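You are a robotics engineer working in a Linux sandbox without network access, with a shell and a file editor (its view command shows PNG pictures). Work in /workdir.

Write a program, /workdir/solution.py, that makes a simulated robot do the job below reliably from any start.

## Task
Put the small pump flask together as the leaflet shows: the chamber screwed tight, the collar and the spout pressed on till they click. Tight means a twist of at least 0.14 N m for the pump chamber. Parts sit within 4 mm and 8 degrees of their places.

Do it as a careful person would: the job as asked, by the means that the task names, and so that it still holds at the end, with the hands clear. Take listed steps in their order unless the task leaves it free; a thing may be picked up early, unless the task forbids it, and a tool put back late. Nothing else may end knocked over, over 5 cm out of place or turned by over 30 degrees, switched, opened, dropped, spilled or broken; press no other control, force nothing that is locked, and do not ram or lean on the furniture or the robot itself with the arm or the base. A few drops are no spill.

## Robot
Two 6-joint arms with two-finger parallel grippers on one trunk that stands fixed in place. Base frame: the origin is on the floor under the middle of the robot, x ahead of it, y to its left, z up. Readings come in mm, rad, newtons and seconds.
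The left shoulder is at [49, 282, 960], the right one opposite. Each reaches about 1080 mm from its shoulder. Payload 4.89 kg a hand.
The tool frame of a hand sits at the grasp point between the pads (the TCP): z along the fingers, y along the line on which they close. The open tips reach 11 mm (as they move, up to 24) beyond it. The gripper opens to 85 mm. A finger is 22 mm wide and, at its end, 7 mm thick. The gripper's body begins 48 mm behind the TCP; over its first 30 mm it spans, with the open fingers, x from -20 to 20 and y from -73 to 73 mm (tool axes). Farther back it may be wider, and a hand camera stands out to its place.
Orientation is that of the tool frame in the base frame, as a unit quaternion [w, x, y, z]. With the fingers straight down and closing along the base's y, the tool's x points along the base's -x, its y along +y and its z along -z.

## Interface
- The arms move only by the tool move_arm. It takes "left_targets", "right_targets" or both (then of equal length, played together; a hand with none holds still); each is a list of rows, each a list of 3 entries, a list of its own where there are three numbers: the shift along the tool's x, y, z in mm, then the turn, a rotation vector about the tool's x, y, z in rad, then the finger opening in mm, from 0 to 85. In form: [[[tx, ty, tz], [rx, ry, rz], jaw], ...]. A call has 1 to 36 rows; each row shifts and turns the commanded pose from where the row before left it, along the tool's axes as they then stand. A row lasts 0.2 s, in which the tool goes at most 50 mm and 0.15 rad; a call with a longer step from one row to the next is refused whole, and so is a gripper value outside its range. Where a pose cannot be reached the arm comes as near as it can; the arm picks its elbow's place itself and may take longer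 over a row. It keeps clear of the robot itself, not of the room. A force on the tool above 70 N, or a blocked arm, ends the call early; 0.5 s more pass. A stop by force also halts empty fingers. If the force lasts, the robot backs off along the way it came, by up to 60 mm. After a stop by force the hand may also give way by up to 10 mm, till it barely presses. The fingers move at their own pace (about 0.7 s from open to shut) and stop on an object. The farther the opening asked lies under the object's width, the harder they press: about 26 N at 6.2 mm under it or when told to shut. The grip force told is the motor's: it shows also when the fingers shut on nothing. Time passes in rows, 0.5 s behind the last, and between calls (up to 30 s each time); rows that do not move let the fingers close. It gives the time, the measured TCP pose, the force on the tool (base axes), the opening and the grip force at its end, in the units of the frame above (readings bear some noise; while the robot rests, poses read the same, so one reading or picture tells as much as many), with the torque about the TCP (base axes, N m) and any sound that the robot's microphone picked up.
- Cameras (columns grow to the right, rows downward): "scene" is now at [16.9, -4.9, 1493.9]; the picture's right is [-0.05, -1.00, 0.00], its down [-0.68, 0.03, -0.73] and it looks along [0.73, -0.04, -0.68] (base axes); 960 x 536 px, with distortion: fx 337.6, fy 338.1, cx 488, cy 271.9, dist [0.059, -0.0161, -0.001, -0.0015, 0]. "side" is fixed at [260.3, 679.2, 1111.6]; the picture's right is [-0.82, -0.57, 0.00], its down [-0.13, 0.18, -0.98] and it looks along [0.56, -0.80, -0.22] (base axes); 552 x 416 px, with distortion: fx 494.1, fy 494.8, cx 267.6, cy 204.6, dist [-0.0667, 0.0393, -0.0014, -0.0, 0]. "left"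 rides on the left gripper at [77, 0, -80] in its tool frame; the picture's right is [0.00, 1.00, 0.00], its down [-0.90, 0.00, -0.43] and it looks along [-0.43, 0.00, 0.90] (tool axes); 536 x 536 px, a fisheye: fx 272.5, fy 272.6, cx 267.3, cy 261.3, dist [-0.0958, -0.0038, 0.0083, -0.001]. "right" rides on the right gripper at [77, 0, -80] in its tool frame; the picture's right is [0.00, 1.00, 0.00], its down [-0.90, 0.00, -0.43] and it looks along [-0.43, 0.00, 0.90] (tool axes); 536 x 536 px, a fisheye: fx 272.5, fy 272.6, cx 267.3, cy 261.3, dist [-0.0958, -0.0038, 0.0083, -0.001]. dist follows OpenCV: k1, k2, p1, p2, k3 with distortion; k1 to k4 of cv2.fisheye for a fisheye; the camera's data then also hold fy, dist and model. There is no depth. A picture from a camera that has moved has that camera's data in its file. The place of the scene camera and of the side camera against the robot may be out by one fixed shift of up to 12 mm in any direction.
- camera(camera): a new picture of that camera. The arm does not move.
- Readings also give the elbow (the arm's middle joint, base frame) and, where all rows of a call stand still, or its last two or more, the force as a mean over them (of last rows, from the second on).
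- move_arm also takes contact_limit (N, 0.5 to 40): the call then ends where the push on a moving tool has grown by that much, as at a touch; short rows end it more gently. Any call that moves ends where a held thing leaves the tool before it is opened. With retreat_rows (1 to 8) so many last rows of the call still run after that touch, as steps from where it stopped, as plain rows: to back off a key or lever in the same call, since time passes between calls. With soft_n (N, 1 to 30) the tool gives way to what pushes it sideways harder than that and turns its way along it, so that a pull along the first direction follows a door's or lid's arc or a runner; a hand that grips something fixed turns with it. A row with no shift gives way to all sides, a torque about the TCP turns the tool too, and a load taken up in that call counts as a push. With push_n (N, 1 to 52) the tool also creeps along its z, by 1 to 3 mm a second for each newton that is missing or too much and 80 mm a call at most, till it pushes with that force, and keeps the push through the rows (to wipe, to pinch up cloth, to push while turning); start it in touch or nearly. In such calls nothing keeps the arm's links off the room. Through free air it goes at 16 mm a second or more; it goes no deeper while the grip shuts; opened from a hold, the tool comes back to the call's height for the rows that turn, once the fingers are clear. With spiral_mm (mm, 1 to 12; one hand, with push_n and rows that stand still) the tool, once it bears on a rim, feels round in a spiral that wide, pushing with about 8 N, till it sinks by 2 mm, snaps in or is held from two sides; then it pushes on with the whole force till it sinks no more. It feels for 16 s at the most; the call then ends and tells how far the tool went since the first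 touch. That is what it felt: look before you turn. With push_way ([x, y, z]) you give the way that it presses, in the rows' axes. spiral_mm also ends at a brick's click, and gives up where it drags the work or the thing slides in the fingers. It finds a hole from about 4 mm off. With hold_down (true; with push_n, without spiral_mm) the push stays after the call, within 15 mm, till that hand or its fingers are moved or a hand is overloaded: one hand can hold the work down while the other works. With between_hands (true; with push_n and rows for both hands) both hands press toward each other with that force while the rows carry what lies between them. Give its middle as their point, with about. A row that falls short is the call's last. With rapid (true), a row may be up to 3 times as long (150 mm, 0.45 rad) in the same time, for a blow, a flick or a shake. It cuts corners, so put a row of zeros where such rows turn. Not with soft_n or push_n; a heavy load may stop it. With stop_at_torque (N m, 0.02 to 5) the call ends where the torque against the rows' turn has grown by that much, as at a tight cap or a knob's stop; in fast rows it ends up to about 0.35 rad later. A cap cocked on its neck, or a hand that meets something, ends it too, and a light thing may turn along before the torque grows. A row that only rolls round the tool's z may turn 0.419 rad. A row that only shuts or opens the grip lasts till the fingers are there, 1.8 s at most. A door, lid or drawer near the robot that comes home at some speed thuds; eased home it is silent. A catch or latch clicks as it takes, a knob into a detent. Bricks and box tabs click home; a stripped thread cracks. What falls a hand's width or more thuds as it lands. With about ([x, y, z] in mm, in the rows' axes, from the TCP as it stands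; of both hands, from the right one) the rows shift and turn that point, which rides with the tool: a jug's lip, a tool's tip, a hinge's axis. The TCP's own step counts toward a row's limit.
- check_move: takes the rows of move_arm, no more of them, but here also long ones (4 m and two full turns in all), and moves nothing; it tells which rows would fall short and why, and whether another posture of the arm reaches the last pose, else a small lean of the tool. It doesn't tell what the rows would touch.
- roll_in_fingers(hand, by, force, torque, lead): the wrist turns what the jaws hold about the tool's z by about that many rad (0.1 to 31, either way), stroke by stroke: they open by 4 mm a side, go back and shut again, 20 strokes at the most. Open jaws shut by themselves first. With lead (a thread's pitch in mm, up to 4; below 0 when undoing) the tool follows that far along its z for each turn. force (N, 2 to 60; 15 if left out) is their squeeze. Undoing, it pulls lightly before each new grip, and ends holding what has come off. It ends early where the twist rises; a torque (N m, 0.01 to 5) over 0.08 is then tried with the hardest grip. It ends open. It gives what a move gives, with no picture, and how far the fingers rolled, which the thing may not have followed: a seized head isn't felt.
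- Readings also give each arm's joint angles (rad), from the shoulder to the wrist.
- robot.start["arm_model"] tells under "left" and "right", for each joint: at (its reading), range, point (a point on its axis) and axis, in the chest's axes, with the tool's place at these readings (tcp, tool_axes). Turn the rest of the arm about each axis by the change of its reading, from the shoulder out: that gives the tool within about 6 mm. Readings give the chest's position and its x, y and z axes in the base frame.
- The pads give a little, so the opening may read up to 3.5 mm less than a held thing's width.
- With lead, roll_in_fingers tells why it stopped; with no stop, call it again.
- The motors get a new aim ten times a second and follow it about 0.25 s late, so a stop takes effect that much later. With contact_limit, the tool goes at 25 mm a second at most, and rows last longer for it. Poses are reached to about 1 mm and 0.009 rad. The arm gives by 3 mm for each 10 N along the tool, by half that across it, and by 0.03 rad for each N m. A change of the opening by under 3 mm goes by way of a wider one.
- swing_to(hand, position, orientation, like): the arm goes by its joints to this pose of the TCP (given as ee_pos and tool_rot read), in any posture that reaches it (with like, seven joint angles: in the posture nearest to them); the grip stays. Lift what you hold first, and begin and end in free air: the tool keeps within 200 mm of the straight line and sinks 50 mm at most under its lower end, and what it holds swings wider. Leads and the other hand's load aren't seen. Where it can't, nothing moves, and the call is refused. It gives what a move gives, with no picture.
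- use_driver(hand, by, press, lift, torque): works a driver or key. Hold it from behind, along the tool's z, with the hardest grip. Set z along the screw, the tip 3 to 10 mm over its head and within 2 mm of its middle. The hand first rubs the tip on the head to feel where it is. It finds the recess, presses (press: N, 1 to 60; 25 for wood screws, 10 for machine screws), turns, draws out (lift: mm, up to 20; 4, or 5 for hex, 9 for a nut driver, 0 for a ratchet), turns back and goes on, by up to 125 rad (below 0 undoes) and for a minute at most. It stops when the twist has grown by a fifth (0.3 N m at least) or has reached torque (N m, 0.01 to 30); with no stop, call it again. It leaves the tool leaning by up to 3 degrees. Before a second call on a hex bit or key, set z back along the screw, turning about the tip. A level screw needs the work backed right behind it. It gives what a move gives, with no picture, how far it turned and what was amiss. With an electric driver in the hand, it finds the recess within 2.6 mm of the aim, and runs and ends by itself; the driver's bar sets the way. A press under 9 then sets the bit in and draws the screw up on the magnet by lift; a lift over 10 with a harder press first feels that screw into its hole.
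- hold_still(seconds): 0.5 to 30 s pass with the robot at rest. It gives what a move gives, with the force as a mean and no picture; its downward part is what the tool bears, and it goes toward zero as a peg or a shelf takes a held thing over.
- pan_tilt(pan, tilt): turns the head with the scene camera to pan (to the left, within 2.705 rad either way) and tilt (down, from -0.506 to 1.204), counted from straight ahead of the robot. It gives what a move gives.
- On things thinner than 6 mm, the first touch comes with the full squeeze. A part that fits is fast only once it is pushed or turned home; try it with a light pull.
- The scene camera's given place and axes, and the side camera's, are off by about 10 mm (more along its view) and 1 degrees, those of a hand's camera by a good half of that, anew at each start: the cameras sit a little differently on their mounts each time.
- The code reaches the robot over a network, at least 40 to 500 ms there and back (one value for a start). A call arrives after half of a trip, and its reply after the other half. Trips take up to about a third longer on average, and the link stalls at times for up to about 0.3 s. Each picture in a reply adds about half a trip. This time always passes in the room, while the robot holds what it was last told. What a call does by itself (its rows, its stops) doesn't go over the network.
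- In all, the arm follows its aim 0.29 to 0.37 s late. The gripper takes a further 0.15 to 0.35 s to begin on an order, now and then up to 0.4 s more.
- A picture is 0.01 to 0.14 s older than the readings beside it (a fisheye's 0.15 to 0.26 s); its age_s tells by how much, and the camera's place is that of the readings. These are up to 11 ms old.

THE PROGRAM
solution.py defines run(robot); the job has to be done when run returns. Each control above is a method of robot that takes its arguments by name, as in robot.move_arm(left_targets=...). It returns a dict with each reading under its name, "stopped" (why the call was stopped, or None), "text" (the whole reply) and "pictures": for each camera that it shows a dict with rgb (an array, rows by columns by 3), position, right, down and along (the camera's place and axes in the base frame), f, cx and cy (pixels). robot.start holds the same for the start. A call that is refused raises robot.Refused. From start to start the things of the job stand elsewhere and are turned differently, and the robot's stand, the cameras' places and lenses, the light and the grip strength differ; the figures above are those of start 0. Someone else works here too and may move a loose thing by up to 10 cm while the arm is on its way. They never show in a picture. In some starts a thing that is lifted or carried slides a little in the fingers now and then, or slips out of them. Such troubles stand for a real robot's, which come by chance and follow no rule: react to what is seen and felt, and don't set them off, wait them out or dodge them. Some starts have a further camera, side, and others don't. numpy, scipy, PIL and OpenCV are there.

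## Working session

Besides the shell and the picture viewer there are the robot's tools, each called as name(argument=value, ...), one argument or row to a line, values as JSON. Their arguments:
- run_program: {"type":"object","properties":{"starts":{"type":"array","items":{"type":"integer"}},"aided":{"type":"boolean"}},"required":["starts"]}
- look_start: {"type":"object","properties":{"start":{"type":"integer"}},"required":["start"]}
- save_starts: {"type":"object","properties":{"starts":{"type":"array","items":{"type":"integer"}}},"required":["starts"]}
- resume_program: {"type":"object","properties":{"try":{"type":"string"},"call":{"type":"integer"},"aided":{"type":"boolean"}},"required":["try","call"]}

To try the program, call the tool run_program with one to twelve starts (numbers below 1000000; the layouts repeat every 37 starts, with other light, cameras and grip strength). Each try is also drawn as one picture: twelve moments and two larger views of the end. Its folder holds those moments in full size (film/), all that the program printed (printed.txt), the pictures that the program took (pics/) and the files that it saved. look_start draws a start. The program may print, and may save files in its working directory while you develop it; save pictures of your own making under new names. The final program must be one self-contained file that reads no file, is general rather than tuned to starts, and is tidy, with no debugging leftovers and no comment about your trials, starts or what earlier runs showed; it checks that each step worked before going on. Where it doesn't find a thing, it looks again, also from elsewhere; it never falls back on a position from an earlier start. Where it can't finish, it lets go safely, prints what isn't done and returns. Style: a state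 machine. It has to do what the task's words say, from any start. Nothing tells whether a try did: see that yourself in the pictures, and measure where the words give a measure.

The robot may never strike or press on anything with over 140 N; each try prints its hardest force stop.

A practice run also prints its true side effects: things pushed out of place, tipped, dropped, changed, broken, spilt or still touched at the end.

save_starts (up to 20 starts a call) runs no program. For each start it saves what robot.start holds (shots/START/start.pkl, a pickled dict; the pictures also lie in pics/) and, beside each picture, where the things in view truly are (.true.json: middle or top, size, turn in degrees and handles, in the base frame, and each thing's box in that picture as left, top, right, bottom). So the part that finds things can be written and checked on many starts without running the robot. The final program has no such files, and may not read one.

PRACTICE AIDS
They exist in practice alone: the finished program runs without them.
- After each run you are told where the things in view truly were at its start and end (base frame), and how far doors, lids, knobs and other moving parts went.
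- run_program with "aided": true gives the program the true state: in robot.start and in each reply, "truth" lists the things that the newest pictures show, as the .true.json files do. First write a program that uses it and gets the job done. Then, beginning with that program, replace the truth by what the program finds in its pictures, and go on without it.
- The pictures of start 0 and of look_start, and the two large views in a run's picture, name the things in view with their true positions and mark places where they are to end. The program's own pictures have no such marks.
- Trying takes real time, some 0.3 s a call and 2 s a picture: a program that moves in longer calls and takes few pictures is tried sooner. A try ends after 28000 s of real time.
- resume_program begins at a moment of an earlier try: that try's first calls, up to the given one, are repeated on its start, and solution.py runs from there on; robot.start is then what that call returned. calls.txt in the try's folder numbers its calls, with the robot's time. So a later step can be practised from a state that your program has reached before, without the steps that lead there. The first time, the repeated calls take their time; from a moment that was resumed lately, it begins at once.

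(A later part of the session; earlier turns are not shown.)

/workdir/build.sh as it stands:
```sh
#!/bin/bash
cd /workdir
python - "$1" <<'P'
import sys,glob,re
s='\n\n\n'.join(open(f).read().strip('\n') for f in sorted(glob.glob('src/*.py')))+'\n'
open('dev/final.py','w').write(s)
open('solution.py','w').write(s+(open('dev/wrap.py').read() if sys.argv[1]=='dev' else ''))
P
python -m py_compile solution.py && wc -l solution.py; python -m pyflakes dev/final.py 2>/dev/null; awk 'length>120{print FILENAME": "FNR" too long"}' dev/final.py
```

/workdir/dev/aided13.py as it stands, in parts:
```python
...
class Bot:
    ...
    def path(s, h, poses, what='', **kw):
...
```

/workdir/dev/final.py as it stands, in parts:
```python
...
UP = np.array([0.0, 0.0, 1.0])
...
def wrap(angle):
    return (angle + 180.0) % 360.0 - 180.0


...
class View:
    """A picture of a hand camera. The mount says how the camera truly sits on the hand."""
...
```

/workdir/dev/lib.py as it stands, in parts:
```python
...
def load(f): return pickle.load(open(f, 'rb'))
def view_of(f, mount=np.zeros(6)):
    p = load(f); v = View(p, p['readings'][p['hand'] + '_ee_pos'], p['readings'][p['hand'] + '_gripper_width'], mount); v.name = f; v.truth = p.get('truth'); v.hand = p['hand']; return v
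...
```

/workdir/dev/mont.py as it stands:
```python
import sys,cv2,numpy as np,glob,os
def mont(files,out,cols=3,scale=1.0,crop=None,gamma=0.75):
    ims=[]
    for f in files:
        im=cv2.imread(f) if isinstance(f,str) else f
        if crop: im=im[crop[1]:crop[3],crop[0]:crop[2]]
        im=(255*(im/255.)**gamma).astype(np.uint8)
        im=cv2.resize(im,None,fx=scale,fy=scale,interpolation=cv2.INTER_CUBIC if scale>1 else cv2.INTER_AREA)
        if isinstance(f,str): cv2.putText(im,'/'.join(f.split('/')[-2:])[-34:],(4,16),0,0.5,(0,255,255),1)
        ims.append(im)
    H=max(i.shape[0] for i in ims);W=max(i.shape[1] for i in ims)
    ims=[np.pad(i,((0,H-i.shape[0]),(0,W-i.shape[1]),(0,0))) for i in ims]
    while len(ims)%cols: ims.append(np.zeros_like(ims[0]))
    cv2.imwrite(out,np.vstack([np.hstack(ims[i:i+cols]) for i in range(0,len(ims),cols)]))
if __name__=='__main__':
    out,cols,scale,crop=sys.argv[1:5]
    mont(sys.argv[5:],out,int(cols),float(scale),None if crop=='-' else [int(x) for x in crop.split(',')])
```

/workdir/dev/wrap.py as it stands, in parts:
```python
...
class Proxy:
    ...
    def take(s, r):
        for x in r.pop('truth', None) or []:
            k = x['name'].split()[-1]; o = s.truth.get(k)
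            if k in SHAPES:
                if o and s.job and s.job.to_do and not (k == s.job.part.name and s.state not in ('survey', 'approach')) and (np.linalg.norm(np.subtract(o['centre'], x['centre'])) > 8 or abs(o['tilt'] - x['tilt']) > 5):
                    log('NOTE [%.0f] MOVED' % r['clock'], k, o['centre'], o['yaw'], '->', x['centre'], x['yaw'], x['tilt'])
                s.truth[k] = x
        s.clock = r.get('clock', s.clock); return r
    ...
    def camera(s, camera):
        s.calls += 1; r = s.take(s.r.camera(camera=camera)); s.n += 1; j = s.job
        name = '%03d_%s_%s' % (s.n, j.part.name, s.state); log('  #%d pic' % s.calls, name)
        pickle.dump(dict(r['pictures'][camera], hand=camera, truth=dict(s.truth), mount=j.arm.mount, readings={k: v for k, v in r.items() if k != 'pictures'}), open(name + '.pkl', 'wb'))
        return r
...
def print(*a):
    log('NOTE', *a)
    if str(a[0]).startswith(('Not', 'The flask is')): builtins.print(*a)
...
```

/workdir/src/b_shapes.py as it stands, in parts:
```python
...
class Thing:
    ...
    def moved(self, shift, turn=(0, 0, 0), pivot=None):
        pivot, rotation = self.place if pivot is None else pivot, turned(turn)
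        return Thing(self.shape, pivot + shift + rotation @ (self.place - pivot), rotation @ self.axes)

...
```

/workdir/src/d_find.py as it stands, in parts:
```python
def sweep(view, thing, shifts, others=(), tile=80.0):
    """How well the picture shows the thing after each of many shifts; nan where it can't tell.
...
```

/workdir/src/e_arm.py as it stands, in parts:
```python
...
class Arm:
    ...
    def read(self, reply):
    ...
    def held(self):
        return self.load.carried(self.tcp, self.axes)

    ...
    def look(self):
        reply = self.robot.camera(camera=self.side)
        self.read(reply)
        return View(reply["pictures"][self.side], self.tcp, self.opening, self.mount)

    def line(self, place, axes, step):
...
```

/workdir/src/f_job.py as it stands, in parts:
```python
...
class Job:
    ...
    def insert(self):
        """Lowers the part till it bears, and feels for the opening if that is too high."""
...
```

```bash
cd /workdir && cat src/d_find.py; cat dev/lib.py
```

```text
def sweep(view, thing, shifts, others=(), tile=80.0):
    """How well the picture shows the thing after each of many shifts; nan where it can't tell.

    Its edges count for it, and clutter round about counts against it.
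    """
    shape = thing.shape
    tops = thing.place + shape.height * thing.axes[:, 2] + shifts
    tiles = np.floor((shifts - shifts.min(0)) / tile) @ (1e4, 1e2, 1)
    seen = np.linalg.norm(tops - view.eye, axis=1) < 450
    if tiles.any():
        seen &= view.sees(tops, others)
    ring = shape.height / 2 * thing.axes[:, 2] + (shape.radius + 16) * HALO
    scores = np.full(len(shifts), np.nan)
    for number in np.unique(tiles[seen]):
        chosen = seen & (tiles == number)
        sample = thing.moved(shifts[chosen].mean(0))
        rest = np.float32(thing.place + shifts[chosen] - sample.place)[:, None]
        points, along = sample.outline(view.eye, max(2.5, shape.radius / 4))
        free = view.sees(points, others)
        if free.sum() > 0.35 * len(free):
            points, along = points[free], along[free]
            on, off = (view.clutter[view.pixel_index(np.float32(spots) + rest)]
                       for spots in (points[::3], sample.place + ring))
            edges = view.match(np.float32(points) + rest, view.normals(points, along), shape.tint)
            scores[chosen] = edges.mean(1) + on.mean(1) / 4 - np.median(off, axis=1) / 2
    return scores


def consensus(scores):
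    """The mean over the views that can tell, lowered where those are few."""
    scores = np.array(scores)
    return np.nansum(scores, 0) / (np.isfinite(scores).sum(0) + len(scores) / 8)


def grid(x_range, y_range, step):
    x, y = np.meshgrid(np.arange(*x_range, step), np.arange(*y_range, step), indexing="ij")
    return np.stack([x, y, np.zeros_like(x)], -1)


def around(place, reach, step):
    return grid((place[0] - reach, place[0] + reach), (place[1] - reach, place[1] + reach), step)


def standing(name):
    """A thing as it stands on the table or in its holder, at the origin's x and y."""
    return Thing(SHAPES[name], UP * (TABLE_Z + HOLDER_LIFT.get(name, 0)))


def fit_upright(views, thing, others=(), height=False, reaches=(3.0, 2.0, 1.5)):
    """Refines where a thing stands; returns it and the share of its edges that agree."""
    def placed(numbers):
        return thing.moved(numbers[:3], (0, 0, numbers[3]))

    spread = (5, 5, 5 if height else 1e-3, 1e-3 if thing.shape.is_round else 10)
    numbers, agreement = adjust(lambda numbers: [(view, placed(numbers), others) for view in views],
                                np.zeros(4), spread, reaches)
    return placed(numbers), agreement


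def best_turn(views, thing, others):
    """Turns a thing about its upright axis to where what sticks out from it shows best."""
    shape, core = thing.shape, Thing(thing.shape.core, thing.place)
    rings = ([ring for ring in rings if ring[-1] != 0] for rings in (shape.tubes, shape.rims))
    limbs = Thing(Shape(*rings, shape.boxes, shape.rods), thing.place, thing.axes)

    def score(turn):
        turned_limbs = limbs.moved(0, (0, 0, turn))
        merits = np.concatenate([view.match(*view.edges_of(turned_limbs, [core, *others])) for view in views])
        return merits.sum() / (len(merits) + 20) + 0.06 * math.exp(-(turn / 15) ** 2)

    return thing.moved(0, (0, 0, max(range(-180, 180, 3), key=score)))


def search(views, thing, places, others=()):
    """Which of the places suits a thing best; returns it there and its score.

    Where two suit about as well, the place that it has now is preferred.
    """
    shifts = places.reshape(-1, 3) - thing.place * (1, 1, 0)
    core = thing if thing.shape.is_round else Thing(thing.shape.core, thing.place)
    scores = consensus([sweep(view, core, shifts, others) for view in views])
    merits = scores * (1 + 0.3 * np.exp(-(shifts ** 2).sum(1) / 9))
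    if core is thing:
        return fit_upright(views, thing.moved(shifts[merits.argmax()]), others)[0], scores[merits.argmax()]
    finds, least = [(thing, 0.0)], max((0.5 if thing.shape.boxes else 0.8) * merits.max(), 0.05)
    while merits.max() > least and len(finds) < 8:
        shift = shifts[merits.argmax()]
        merits[np.linalg.norm(shifts - shift, axis=1) < 10] = 0
        found = fit_upright(views, best_turn(views, thing.moved(shift), others), others)[0]
        finds.append((found, score_of(views, found, others)))
    return max(finds, key=lambda find: find[1])


def score_of(views, thing, others=()):
    return consensus([sweep(view, thing, np.zeros((1, 3)), others) for view in views])[0]


def clear_of(places, radius, things):
    """Those of the places where a thing of this radius has room to stand."""
    places = places.reshape(-1, 3)
    for thing in things:
        for x, y, other_radius, _ in np.unique(thing.footprint() * (1, 1, 1, 0), axis=0):
            places = places[np.hypot(places[:, 0] - x, places[:, 1] - y) > other_radius + min(radius, 20) - 6]
    return places


def fit_held(view, thing, pinch):
    """Where a held thing is now, which may have slid down or swung about the line of the pads."""
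    hinge = view.tool_axes[:, 1]
    slides = np.arange(-14.0, 6.1)
    swings = np.arange(-16.0, 16.1, 2.0)
    scores = np.nan_to_num([sweep(view, thing.moved(0, swing * hinge, pinch), slides[:, None] * UP) for swing in swings])
    merits = scores * (1 + 0.2 * np.exp(-(slides / 2) ** 2) + 0.2 * np.exp(-(swings[:, None] / 3) ** 2))
    swing, slide = np.unravel_index(merits.argmax(), merits.shape)

    def placed(numbers):
        return thing.moved(numbers[:3], numbers[3] * hinge, pinch)

    numbers, _ = adjust(lambda numbers: [(view, placed(numbers), ())],
                        (0, 0, slides[slide], swings[swing]), (0.3, 0.3, 3, 1.5))
    return placed(numbers), scores[swing, slide]


def track_plain_parts(views):
    """Finds the plainest parts in views whose mounts are not known yet.

    Returns, for each part, where each view on its own puts it.
    """
    places = grid(TABLE_X, TABLE_Y, 3.0)
    shifts, size = places.reshape(-1, 3), places.shape[:2]
    disc = cv2.getStructuringElement(cv2.MORPH_ELLIPSE, (11, 11))
    maps = {name: [sweep(view, standing(name), shifts).reshape(size) for view in views] for name in PLAIN_PARTS}
    totals = {name: consensus([scores * 0 + cv2.dilate(np.nan_to_num(scores), disc) for scores in maps[name]])
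              for name in PLAIN_PARTS}
    tracks = {}
    while totals:
        name = max(totals, key=lambda name: totals[name].max())
        away = np.linalg.norm(places - shifts[totals.pop(name).argmax()], axis=2)
        totals = {other: total * (away > 40) for other, total in totals.items()}
        near = [np.nan_to_num(scores) * (away < 30) for scores in maps[name]]
        tracks[name] = {view: fit_upright([view], standing(name).moved(shifts[scores.argmax()]))[0]
                        for view, scores in zip(views, near) if scores.max() > 0.25}
    return tracks


def rough_mount(views, tracks):
    """The mount with which one camera's views come nearest to agreeing on the tracked parts."""
    bundles = []
    for track in tracks.values():
        tops = {view: track[view].place + UP * track[view].shape.height for view in views if view in track}
        bundles.append([(view, view.axes.T @ (top - view.eye), top[2]) for view, top in tops.items()])

    def scatter(mount):
        misses = [mount / MOUNT_SPREAD]
        for view in views:
            view.set_mount(mount)
        for bundle in bundles:
            rays = [(view.eye, view.axes @ ray, height) for view, ray, height in bundle]
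            spots = [(eye + ray * (height - eye[2]) / ray[2])[:2] for eye, ray, height in rays]
            misses += [one - other for i, one in enumerate(spots) for other in spots[:i]]
        return np.concatenate(misses)

    mount = least_squares(scatter, np.zeros(6), loss="soft_l1").x
    mount = least_squares(scatter, mount, loss="cauchy").x
    scatter(mount)
    return mount


def fine_mount(views, things, mount):
    """The mount with which one camera's views agree on the things' edges, and how well they do."""
    things = {name: Thing(thing.shape.core, thing.place) for name, thing in things.items()}
    in_front = {name: [things["flask"]] if name != "flask" and "flask" in things else [] for name in things}
    sightings = [(view, name) for view in views for name, thing in things.items()
                 if np.linalg.norm(thing.place - view.eye) < 400
                 and search([view], thing, around(thing.place, 6, 2), in_front[name])[1] > LEAST_SCORE[name]]
    names = sorted({name for _, name in sightings})
    if len(sightings) < 8:
        return mount, 0.0

    def scene(numbers):
        for view in views:
            view.set_mount(numbers[:6])
        shifts = dict(zip(names, numbers[6:].reshape(-1, 2)))
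        now = {name: things[name].moved((*shift, 0)) for name, shift in shifts.items()}
        return [(view, now[name], in_front[name]) for view, name in sightings]

    numbers, agreement = adjust(scene, [*mount, *[0, 0] * len(names)], [*MOUNT_SPREAD, *[5, 5] * len(names)],
                                (4.0, 3.0, 2.0, 1.5, 1.5))
    return numbers[:6], agreement
import glob, pickle, sys, os, time
for f in ('a_head', 'b_shapes', 'c_see', 'd_find'):
    if os.path.exists(f'/workdir/src/{f}.py'): exec(compile(open(f'/workdir/src/{f}.py').read(), f, 'exec'))
np.set_printoptions(precision=2, suppress=True, linewidth=200)
from mont import mont
def load(f): return pickle.load(open(f, 'rb'))
def view_of(f, mount=np.zeros(6)):
    p = load(f); v = View(p, p['readings'][p['hand'] + '_ee_pos'], p['readings'][p['hand'] + '_gripper_width'], mount); v.name = f; v.truth = p.get('truth'); v.hand = p['hand']; return v
def true_thing(tr, n):
    t = tr[n]; P = np.array([*t['centre'][:2], t['foot_top_z'][0]], float); yaw = 0
    if n == 'flask': P -= 18.5 * heading(t['yaw']); yaw = t['yaw'] - 90
    if n == 'spout': yaw = t['yaw'] - 90; P -= 20.5 * heading(yaw)
    return Thing(SHAPES[n], P, spin(yaw))
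def draw(v, things, zoom=2.5, size=150, at=None, others=()):
    c = v.project(things[0].place + things[0].axes[:, 2] * things[0].shape.tubes[-1][3] * 0.8) if at is None else at
    x0, y0 = c - size / 2
    M = np.array([[zoom, 0, -zoom * x0], [0, zoom, -zoom * y0]])
    im = cv2.warpAffine(np.ascontiguousarray(v.lens['rgb'][:, :, ::-1]), M, (int(size * zoom),) * 2, flags=cv2.INTER_CUBIC)
    im = (255 * (im / 255.) ** 0.7).astype(np.uint8)
    for t in things:
        P, N = v.edges_of(t, [o for o in [*things, *others] if o is not t], 4)
        for p in v.project(P): cv2.circle(im, tuple(np.rint((p - (x0, y0)) * zoom * 16).astype(int).tolist()), 14, (0, 255, 0), -1, cv2.LINE_AA, 4)
    cv2.putText(im, v.name[-28:-4], (3, 12), 0, 0.4, (0, 255, 255)); return im
```

```bash
cd /workdir && export OMP_NUM_THREADS=1 && cat > dev/e30.py <<'E'
import sys; sys.path.insert(0,'/workdir/dev')
exec(open('/workdir/dev/lib.py').read())
for st in (1,2,3):
    fs = sorted(glob.glob(f'/workdir/runs/013_start{st}/*.pkl'))
    for f in fs[::9]:
        p = load(f); v = view_of(f)
        print(f[-30:], (np.array(p['position']) - v.tcp) @ v.tool_axes)
E
python dev/e30.py
```

```text
/runs/013_start1/01_survey.pkl [ 77.58  -1.01 -79.73]
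ns/013_start1/10_gasket_in.pkl [ 77.19  -1.34 -80.09]
013_start1/19_chamber_look.pkl [ 75.86  -0.64 -79.79]
s/013_start1/28_valve_held.pkl [ 77.08  -1.54 -80.3 ]
/013_start1/37_spring_look.pkl [ 76.74  -0.4  -79.98]
013_start1/46_bellows_held.pkl [ 76.59  -0.54 -79.72]
013_start1/55_plunger_over.pkl [ 76.81  -0.34 -80.17]
/013_start1/64_collar_done.pkl [ 76.91  -0.2  -79.76]
/runs/013_start2/01_survey.pkl [ 77.6    0.62 -79.6 ]
ns/013_start2/10_gasket_in.pkl [ 77.78   0.22 -80.68]
/013_start2/19_siphon_done.pkl [ 77.88   0.04 -80.56]
s/013_start2/28_valve_down.pkl [ 77.83   0.53 -80.59]
/runs/013_start2/37_survey.pkl [ 77.6   -0.27 -79.54]
013_start2/46_bellows_look.pkl [ 77.2   -0.58 -80.12]
013_start2/55_bellows_high.pkl [ 77.51  -0.39 -80.16]
s/013_start2/64_plunger_in.pkl [ 77.49  -0.36 -79.97]
s/013_start2/73_spout_look.pkl [ 77.73  -0.68 -80.68]
/runs/013_start3/01_survey.pkl [ 77.19  -1.09 -80.01]
ns/013_start3/10_gasket_in.pkl [ 77.07  -1.26 -80.  ]
013_start3/19_chamber_look.pkl [ 76.98  -1.06 -79.95]
s/013_start3/28_valve_down.pkl [ 77.25  -1.23 -80.18]
/runs/013_start3/37_survey.pkl [ 77.02  -0.27 -79.77]
013_start3/46_bellows_down.pkl [ 76.95  -0.24 -79.92]
013_start3/55_plunger_high.pkl [ 77.15  -0.17 -80.16]
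ns/013_start3/64_collar_in.pkl [ 76.94  -0.42 -80.1 ]
ns/013_start3/73_spout_in2.pkl [ 76.95  -1.16 -80.23]
```

```bash
cd /workdir && python - <<'E'
import re
s=open('src/e_arm.py').read()
s=s.replace('''        reply = self.robot.camera(camera=self.side)
        self.read(reply)
        return View(reply["pictures"][self.side], self.tcp, self.opening, self.mount)
''','''        picture = self.robot.camera(camera=self.side)["pictures"][self.side]
        return View(picture, self.tcp, self.opening, self.mount)
''')
open('src/e_arm.py','w').write(s)
s=open('src/d_find.py').read()
s=s.replace('''    scores = np.nan_to_num([sweep(view, thing.moved(0, swing * hinge, pinch), slides[:, None] * UP) for swing in swings])
''','''    scores = np.nan_to_num([sweep(view, thing.moved(0, swing * hinge, pinch), slides[:, None] * UP)
                            for swing in swings])
''')
open('src/d_find.py','w').write(s)
s=open('dev/wrap.py').read()
s=s.replace("readings={k: v for k, v in r.items() if k != 'pictures'})","readings={camera + '_ee_pos': j.arm.tcp, camera + '_gripper_width': j.arm.opening}, things={n: (t.place, t.axes) for n, t in j.things.items()}, held=(j.arm.held.place, j.arm.held.axes) if j.arm.load else None)")
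s=s.replace("% r['clock'], k,","% s.clock, k,")
open('dev/wrap.py','w').write(s)
E
./build.sh dev
```

```text
1184 solution.py
```

run_program(
  starts=[7],
  aided=true,
)

```text
start 7: the program ran to its end; ended at 861 s after 272 calls; force stops 0; side effects: none; picture: runs/015_start7/film.png
truly, at the start (base frame, mm): small pump flask middle [899.0, -6.0, 817.0], turned -101.0 degrees; neck gasket middle [718.0, 8.0, 747.0], turned -108.0 degrees; short siphon middle [895.0, 232.0, 827.0], turned -102.0 degrees; air valve middle [712.0, 250.0, 756.0], turned -102.0 degrees; pump spring middle [729.0, -109.0, 757.0], turned -97.0 degrees; pump bellows middle [847.0, -149.0, 760.0], turned -73.0 degrees; red plunger middle [769.0, -209.0, 752.0], turned -71.0 degrees; pump chamber middle [899.0, 130.0, 764.0], turned -84.0 degrees; top collar middle [938.0, -197.0, 751.0], turned -85.0 degrees; flask spout middle [782.0, -12.0, 751.0], turned -168.0 degrees; wooden valve holder middle [712.0, 250.0, 748.0], turned -102.0 degrees
truly, at the end (base frame, mm): small pump flask middle [908.0, -1.0, 817.0], turned -138.0 degrees; neck gasket middle [922.0, 11.0, 891.0], turned -136.0 degrees; short siphon middle [921.0, 11.0, 843.0], turned -146.0 degrees; air valve middle [712.0, 250.0, 756.0], turned -102.0 degrees; pump spring middle [729.0, -109.0, 757.0], turned -97.0 degrees; pump bellows middle [847.0, -149.0, 760.0], turned -73.0 degrees; red plunger middle [769.0, -209.0, 752.0], turned -71.0 degrees; pump chamber middle [922.0, 11.0, 913.0], turned -35.0 degrees; top collar middle [938.0, -197.0, 751.0], turned -85.0 degrees; flask spout middle [782.0, -12.0, 751.0], turned -168.0 degrees; wooden valve holder middle [712.0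, 250.0, 748.0], turned -102.0 degrees; new seal middle [780.0, 440.0, 744.0], turned 180.0 degrees; black thumb nut middle [745.0, 530.0, 747.0], turned 180.0 degrees; wooden siphon holder middle [895.0, 233.0, 770.0], turned -102.0 degrees
Not fitted: chamber, valve, spring, bellows, plunger, collar, spout
```

```bash
cd /workdir && cut -c1-210 runs/015_start7/log.txt | head -190
```

```text
== survey gasket
  #1 [3] l 9r  [599.8, 330.7, 1058.5] y-0 p10 F [0.3 0.4 0.2] Tz 0.03 w 85.1  
  #2 [5] r 8r  [738.8, -235.0, 1050.1] y0 p0 F [ 0.6  0.3 -0.3] Tz 0.01 w 84.9  
  #3 pic 001_gasket_survey
  #4 [9] r 11r  [810.4, -169.8, 960.2] y-60 p5 F [ 0.2  0.3 -0. ] Tz 0.03 w 84.9  
  #5 pic 002_gasket_survey
  #6 [13] r 14r  [800.5, -145.1, 960.5] y20 p20 F [0.2 0.3 0.1] Tz -0.02 w 84.9  
  #7 pic 003_gasket_survey
  #8 [17] r 13r  [809.8, -106.2, 958.6] y-270 p5 F [ 0.3  0.  -0. ] Tz 0.01 w 84.9  
  #9 pic 004_gasket_survey
  #10 [21] r 14r  [601.0, -329.9, 1060.0] y-0 p10 F [-0.1 -0.6  0.4] Tz 0.02 w 84.9  
  #11 [23] l 8r  [737.6, 233.4, 1051.5] y0 p0 F [ 0.2 -0.5  0.5] Tz 0.02 w 85.1  
  #12 pic 005_gasket_survey
  #13 [27] l 11r  [812.7, 171.8, 959.0] y60 p5 F [ 0.2 -0.3 -0.1] Tz 0.0 w 85.1  
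  #14 pic 006_gasket_survey
  #15 [31] l 14r  [801.1, 146.0, 961.8] y-20 p20 F [ 0.2 -0.2  0.1] Tz 0.0 w 85.1  
  #16 pic 007_gasket_survey
  #17 [35] l 13r  [810.0, 104.8, 958.2] y-90 p5 F [-0.1 -0.   0.1] Tz -0.01 w 85.1  
  #18 pic 008_gasket_survey
     seek flask 0.43 [903.  12. 740.] y169
     seek plunger 0.71 [ 768.9 -209.6  740. ] y0
     seek gasket 0.67 [718.1   8.3 740. ] y0
     seek valve 0.50 [712.4 250.1 747. ] y0
     seek bellows 0.47 [ 846.7 -148.8  740. ] y-0
     seek collar 0.46 [ 937.5 -197.1  740. ] y0
     seek chamber 0.44 [899.3 129.8 740. ] y0
     seek siphon 0.31 [896.  232.4 754. ] y0
     seek spout 0.34 [786.  -31.8 740. ] y102
     seek spring 0.26 [ 728.2 -108.7  740. ] y-0
   -> flask err [ 0.5 -0.1 -0. ] y0 plunger err [-0.1 -0.6 -0. ] gasket err [ 0.1  0.3 -0. ] valve err [ 0.4  0.1 -0. ] bellows err [-0.3  0.2 -0. ] collar err [-0.5 -0.1 -0. ] chamber err [ 0.3 -0.2 -0. ] siph
   mounts [ 0.6 -3.5 -4.4  0.3  0.1  0.2] [-0.8  2.   6.3 -0.1  0.3 -0.2]
== approach gasket
  #20 [69] l 12r  [711.6, 11.3, 961.7] y-32 p20 F [-0.1 -0.2  0.4] Tz 0.01 w 62.0  
  #21 pic 009_gasket_approach
     seek gasket 0.72 [717.7   8.7 740. ] y0
     seek flask 0.44 [904.1  11.7 740. ] y169
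  #23 [73] l 3r  [713.6, 12.2, 959.9] y-32 p20 F [-0.1 -0.1  0.1] Tz 0.01 w 62.0  
  #24 [80] l 30r contact [712.3, 12.4, 821.6] y-32 p20 F [ 0.3  0.1 -0.1] Tz 0.03 w 62.0  
  #25 pic 010_gasket_approach
     seek gasket 0.60 [718.5   8.  740. ] y0
   -> flask err [ 1.5 -0.5 -0. ] y-0 gasket err [ 0.5  0.  -0. ] cpu 3
== grasp gasket
  #26 [82] l 7r contact [713.3, 11.1, 799.3] y-32 p20 F [ 0.2  0.3 -0.1] Tz 0.0 w 62.0  
  #27 [86] l 13r contact [713.6, 10.4, 768.1] y-32 p20 F [ 0.1  0.  -0. ] Tz -0.01 w 62.0  
  #28 [88] l 3r  [713.6, 10.4, 768.1] y-32 p20 F [-0.1  0.1 -0.1] Tz 0.01 w 46.9  
  #29 pic 011_gasket_grasp
  #30 [90] l 5r  [713.5, 10.5, 782.3] y-32 p20 F [ 0.1  0.3 -0.2] Tz -0.04 w 46.9  
  #31 [92] l 5r  [713.8, 10.8, 828.7] y-32 p20 F [ 1.1  0.2 -0.2] Tz -0.02 w 46.9  
   -> flask err [ 1.5 -0.5 -0. ] y-0 gasket err [ 1.6 -1.  -0.4] cpu 0
== carry gasket
  #32 [95] l 7r  [713.4, 11.0, 963.0] y-32 p20 F [ 1.3  0.1 -0.2] Tz 0.02 w 46.9  
  #33 [97] l 9r  [897.6, 15.5, 960.5] y-26 p20 F [0.6 0.1 0.3] Tz 0.01 w 46.9  
  #34 pic 012_gasket_carry
     seek flask 0.47 [903.2  12.  740. ] y169
   -> flask err [ 0.7 -0.2 -0. ] y-0 gasket err [ 2.1 -0.8 -0.5] cpu 1
== aim gasket
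  #35 [100] l 3r  [897.6, 15.8, 964.0] y-26 p19 F [ 0.2 -0.1 -0.5] Tz 0.02 w 46.9  
  #36 [103] l 10r contact [897.8, 13.4, 929.6] y-26 p19 F [-0.3  0.4 -0.1] Tz 0.03 w 46.9  
  #37 [105] l 4r contact [896.8, 15.8, 928.4] y-26 p19 F [ 0.   0.2 -0.1] Tz -0.04 w 46.9  
  #38 pic 013_gasket_aim
     seek flask 0.57 [903.   12.2 740. ] y169
  #39 [108] l 6r contact [896.8, 15.7, 925.4] y-26 p20 F [ 0.1 -0.   0.1] Tz 0.01 w 46.9  
   -> flask err [0.5 0.  0. ] y-0 gasket err [ 1.8 -0.5  0.5] cpu 0
== insert gasket
  #40 [110] l 17r contact [897.2, 15.2, 920.5] y-26 p20 F [ 0.9 -0.9 -0.7] Tz 0.03 w 46.9 the force on the tool changed by as much 
  #41 [127] l 3r push_n,spiral_,push_wa [898.1, 14.7, 915.8] y-27 p19 F [-0.8 -0.6  6.7] Tz 0.21 w 46.9  {'the left tool went since the first touch': [0.6, -0.2, -4.0]}
== release gasket
  #42 [128] l 2r  [898.3, 14.7, 915.8] y-26 p19 F [ 1.5 -0.4  3.4] Tz -0.06 w 46.9  
  #43 [130] l 3r  [898.4, 15.1, 914.1] y-26 p19 F [ 0.2 -0.1  1.2] Tz 0.04 w 57.4  
  #44 [133] l 9r  [898.0, 15.3, 964.5] y-26 p19 F [ 0.2  0.1 -0.1] Tz -0.01 w 57.4  
== check gasket
  #45 pic 014_gasket_check
     seek gasket 0.74 [903.2  12.3 884. ] y169
   -> flask err [0.8 0.  0. ] y-1 TRUE [  0.8  -0.2 144. ] 0 flask yaw -100.0 cpu 0
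== approach siphon
  #47 [137] l 10r  [890.9, 231.8, 961.7] y-13 p20 F [-0.1  0.5 -0.2] Tz 0.01 w 30.1  
  #48 pic 015_siphon_approach
     seek siphon 0.32 [895.2 231.7 754. ] y0
     seek flask 0.45 [902.3  10.8 740. ] y168
  #50 [141] l 3r  [888.1, 234.4, 959.8] y-13 p20 F [-0.  -0.2  0.1] Tz 0.04 w 30.1  
  #51 [143] l 4r contact [888.1, 233.2, 967.8] y-13 p20 F [-0.3 -0.2 -0.1] Tz -0.02 w 30.1  
  #52 pic 016_siphon_approach
     seek siphon 0.41 [895.1 232.  754. ] y0
   -> flask err [ 0.1 -1.4 -0. ] y-2 siphon err [ 0.1 -0.   0. ] cpu 3
== grasp siphon
  #53 [146] l 7r contact [888.5, 234.4, 942.8] y-13 p20 F [ 0.2 -0.2 -0.3] Tz 0.05 w 30.1  
  #54 [149] l 12r contact [887.6, 232.6, 911.7] y-13 p20 F [0.  0.3 0.2] Tz 0.01 w 30.1  
  #55 [151] l 3r  [887.5, 232.4, 912.7] y-13 p20 F [-0.  -0.1  1.1] Tz 0.0 w 16.1  
  #56 pic 017_siphon_grasp
  #57 [154] l 5r  [888.1, 232.7, 927.7] y-13 p20 F [ 0.4  0.  -0.9] Tz 0.02 w 16.1  
  #58 [155] l 5r  [887.1, 233.6, 972.8] y-13 p20 F [-0.4  0.7  0.9] Tz 0.0 w 16.1  
   -> flask err [ 0.1 -1.4 -0. ] y-2 siphon err [ 0.9 -0.8  0.1] tilt 1 cpu 0
== carry siphon
  #59 [158] l 7r  [888.8, 234.4, 1091.7] y-13 p20 F [-0.8  0.7 -0.6] Tz 0.01 w 16.1  
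  #60 [161] l 10r  [892.7, 13.7, 1095.2] y-26 p20 F [-0.3  0.1 -0.2] Tz -0.04 w 16.1  
  #61 pic 018_siphon_carry
     seek flask 0.47 [903.   12.4 740. ] y169
   -> flask err [ 0.8  0.2 -0. ] y-1 siphon err [ 1.6 -1.8  0.7] cpu 1
== aim siphon
  #62 [164] l 3r  [896.1, 15.5, 1093.1] y-26 p20 F [-0.2 -0.1 -0.1] Tz -0.05 w 16.1  
  #63 [171] l 32r contact [896.7, 16.9, 947.2] y-26 p20 F [-0.1  0.2 -0.4] Tz -0.01 w 16.1  
  #64 [172] l 3r contact [895.6, 15.9, 947.2] y-26 p20 F [ 0.4  0.  -0.3] Tz -0.01 w 16.1  
  #65 pic 019_siphon_aim
     seek flask 0.57 [903.1  12.  740. ] y169
  #66 [175] l 6r contact [895.7, 14.8, 943.0] y-26 p20 F [-0.  -0.1 -0.4] Tz 0.01 w 16.1  
   -> flask err [ 0.9 -0.2  0. ] y-1 siphon err [ 1.7 -1.8  0.4] tilt 1 cpu 0
== insert siphon
  #67 [178] l 20r contact [895.8, 14.3, 936.0] y-26 p20 F [ 0.  -1.   0.3] Tz 0.0 w 16.1 the force on the tool changed by as much 
  #68 [196] l 3r push_n,spiral_,push_wa [897.2, 13.6, 928.6] y-24 p19 F [-0.4  0.2  6.4] Tz -0.09 w 16.1  {'the left tool went since the first touch': [1.6, -0.7, -0.1]}
== release siphon
  #69 [198] l 2r  [897.1, 13.3, 928.6] y-24 p19 F [-0.7  3.1  2.4] Tz -0.01 w 16.1  
  #70 [199] l 3r  [897.2, 11.4, 928.1] y-24 p19 F [-0.2  1.6  1.9] Tz -0.02 w 24.8  
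  #71 [202] l 9r  [897.0, 10.5, 976.5] y-24 p19 F [-0.1  0.2 -0.5] Tz 0.0 w 24.8  
== check siphon
  #72 pic 020_siphon_check
     seek siphon 0.50 [902.4  11.3 770. ] y169
   -> flask err [ 0.2 -0.4  0. ] y-1 TRUE [-0.2 -1.2 30. ] 0 flask yaw -100.0 cpu 0
== approach chamber
  #74 [206] l 7r  [895.2, 134.1, 978.1] y-34 p20 F [ 0.2 -0.1 -0.2] Tz -0.02 w 71.6  
  #75 pic 021_chamber_approach
     seek chamber 0.46 [898.8 130.3 740. ] y0
     seek flask 0.41 [901.7  11.4 740. ] y168
  #77 [210] l 3r  [894.2, 132.9, 975.2] y-34 p20 F [ 0.3 -0.2 -0.1] Tz 0.01 w 71.6  
NOTE [210] MOVED chamber [899.0, 130.0, 764.0] -84.0 -> [832.0, 128.0, 764.0] -84.0 0
  #78 [217] l 29r contact [895.0, 133.6, 842.2] y-34 p20 F [0.1 0.1 0.4] Tz -0.01 w 71.6  
  #79 pic 022_chamber_approach
     seek chamber 0.09 [911.  102.1 740. ] y0
   -> flask err [-0.5 -0.8  0. ] y-2 cpu 3
NOTE chamber: the chamber is not where it was
== recover chamber
  #80 [219] l 3r  [895.0, 134.6, 842.4] y-34 p20 F [-0.2  0.  -0.1] Tz 0.05 w 80.8  
  #81 [223] l 15r contact [893.9, 132.6, 888.0] y-34 p20 F [ 0.   0.2 -0.8] Tz 0.0 w 80.8  
== survey chamber
  #82 [225] l 5r  [893.8, 135.0, 975.2] y-34 p20 F [-0.2  0.4  0.3] Tz 0.02 w 80.8  
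  #83 [229] l 15r  [599.9, 331.5, 1058.1] y-0 p10 F [-0.4  0.6  0.3] Tz 0.01 w 80.8  
  #84 [232] r 8r  [741.9, -237.3, 1048.9] y-0 p0 F [0.1 0.4 0. ] Tz -0.03 w 84.9  
  #85 pic 023_chamber_survey
  #86 [235] r 11r  [806.5, -167.4, 976.8] y-60 p5 F [ 0.3 -0.1 -0.2] Tz -0.02 w 84.9  
  #87 pic 024_chamber_survey
  #88 [239] r 14r  [801.3, -145.0, 975.8] y20 p20 F [-0.4  0.1  0.3] Tz -0.01 w 84.9  
  #89 pic 025_chamber_survey
  #90 [243] r 13r  [810.7, -106.2, 976.1] y-270 p5 F [ 0.  -0.   0.2] Tz -0.02 w 84.9  
  #91 pic 026_chamber_survey
  #92 [247] r 14r  [599.1, -327.8, 1061.2] y-0 p10 F [-0.2 -0.3 -0.2] Tz 0.01 w 84.9  
  #93 [250] l 8r  [738.7, 233.3, 1047.3] y0 p0 F [ 0.2 -0.5  0.4] Tz 0.01 w 85.2  
  #94 pic 027_chamber_survey
  #95 [253] l 11r  [810.0, 167.1, 979.9] y60 p5 F [ 0.3  0.  -0.1] Tz -0.02 w 85.2  
  #96 pic 028_chamber_survey
  #97 [257] l 14r  [801.0, 146.9, 975.5] y-20 p20 F [-0.1 -0.2 -0. ] Tz 0.01 w 85.2  
  #98 pic 029_chamber_survey
  #99 [261] l 13r  [809.6, 104.9, 975.5] y-90 p5 F [ 0.  -0.2 -0.2] Tz 0.01 w 85.2  
  #100 pic 030_chamber_survey
     seek flask 0.43 [902.4  11.8 740. ] y170
     seek plunger 0.72 [ 768.6 -209.9  740. ] y0
     seek valve 0.54 [712.8 250.7 747. ] y0
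     seek bellows 0.45 [ 846.8 -148.9  740. ] y0
     seek chamber 0.46 [831.9 128.3 740. ] y0
     seek collar 0.45 [ 938.1 -197.4  740. ] y0
     seek spout 0.35 [786.2 -31.9 740. ] y101
     seek spring 0.28 [ 728.4 -109.1  740. ] y0
   -> flask err [ 0.2 -0.4  0. ] y0 plunger err [-0.4 -0.9 -0. ] valve err [ 0.8  0.7 -0. ] bellows err [-0.2  0.1  0. ] chamber err [-0.1  0.3  0. ] collar err [ 0.1 -0.4 -0. ] spout err [-0.1  0.1 -0. ] y-1 s
   mounts [ 0.6 -3.5 -4.4  0.3  0.1  0.2] [-0.8  2.   6.3 -0.1  0.3 -0.2]
== approach chamber
  #102 [295] l 13r  [827.7, 128.2, 975.0] y-21 p20 F [0.2 0.2 0.3] Tz -0.02 w 72.4  
  #103 pic 031_chamber_approach
     seek chamber 0.51 [831.7 128.7 740. ] y0
     seek flask 0.47 [902.1  11.2 740. ] y169
  #105 [299] l 3r  [827.0, 131.1, 976.2] y-21 p20 F [-0.2  0.  -0.3] Tz -0.02 w 72.4  
  #106 [306] l 29r contact [827.2, 132.4, 842.2] y-21 p20 F [-0.1 -0.1  0.1] Tz 0.0 w 72.4  
  #107 pic 032_chamber_approach
     seek chamber 0.51 [832.1 128.1 740. ] y0
   -> flask err [-0.1 -1.   0. ] y-1 chamber err [0.1 0.1 0. ] cpu 3
== grasp chamber
  #108 [309] l 8r contact [826.0, 129.1, 817.2] y-21 p20 F [ 0.1  0.1 -0.3] Tz 0.02 w 72.4  
  #109 [312] l 12r contact [827.1, 131.2, 788.0] y-21 p20 F [ 0.1  0.2 -0.2] Tz 0.03 w 72.4  
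  #110 [315] l 3r  [827.1, 131.1, 788.2] y-21 p20 F [ 0.  -0.1  0.1] Tz -0.02 w 58.1  
  #111 pic 033_chamber_grasp
  #112 [317] l 5r  [826.6, 129.1, 801.0] y-21 p20 F [-0.1 -0.3 -1. ] Tz 0.0 w 58.1  
  #113 [319] l 5r  [830.3, 129.2, 846.7] y-21 p20 F [ 0.1 -0.8 -0.5] Tz 0.0 w 58.1  
   -> flask err [-0.1 -1.   0. ] y-1 chamber err [ 1.3 -0.1  0.5] cpu 0
== carry chamber
  #114 [322] l 8r  [828.4, 128.8, 998.8] y-21 p20 F [ 0.2 -0.7 -0.3] Tz 0.01 w 58.1  
  #115 [324] l 7r  [897.1, 15.5, 998.8] y-26 p20 F [ 0.1 -0.5 -0.1] Tz 0.02 w 58.1  
  #116 pic 034_chamber_carry
     seek flask 0.48 [902.4  11.5 740. ] y169
   -> flask err [ 0.2 -0.7  0. ] y-1 chamber err [ 1.  -1.   0.7] cpu 1
== aim chamber
  #117 [327] l 3r  [896.9, 14.6, 999.6] y-26 p20 F [-0.  -0.  -0.6] Tz 0.01 w 58.1  
  #118 [330] l 11r contact [895.3, 14.0, 956.5] y-26 p21 F [ 0.1 -0.1 -0.3] Tz 0.03 w 58.1  
  #119 [332] l 3r contact [896.9, 14.6, 955.7] y-26 p20 F [ 0.2  0.  -0.2] Tz 0.01 w 58.1  
```

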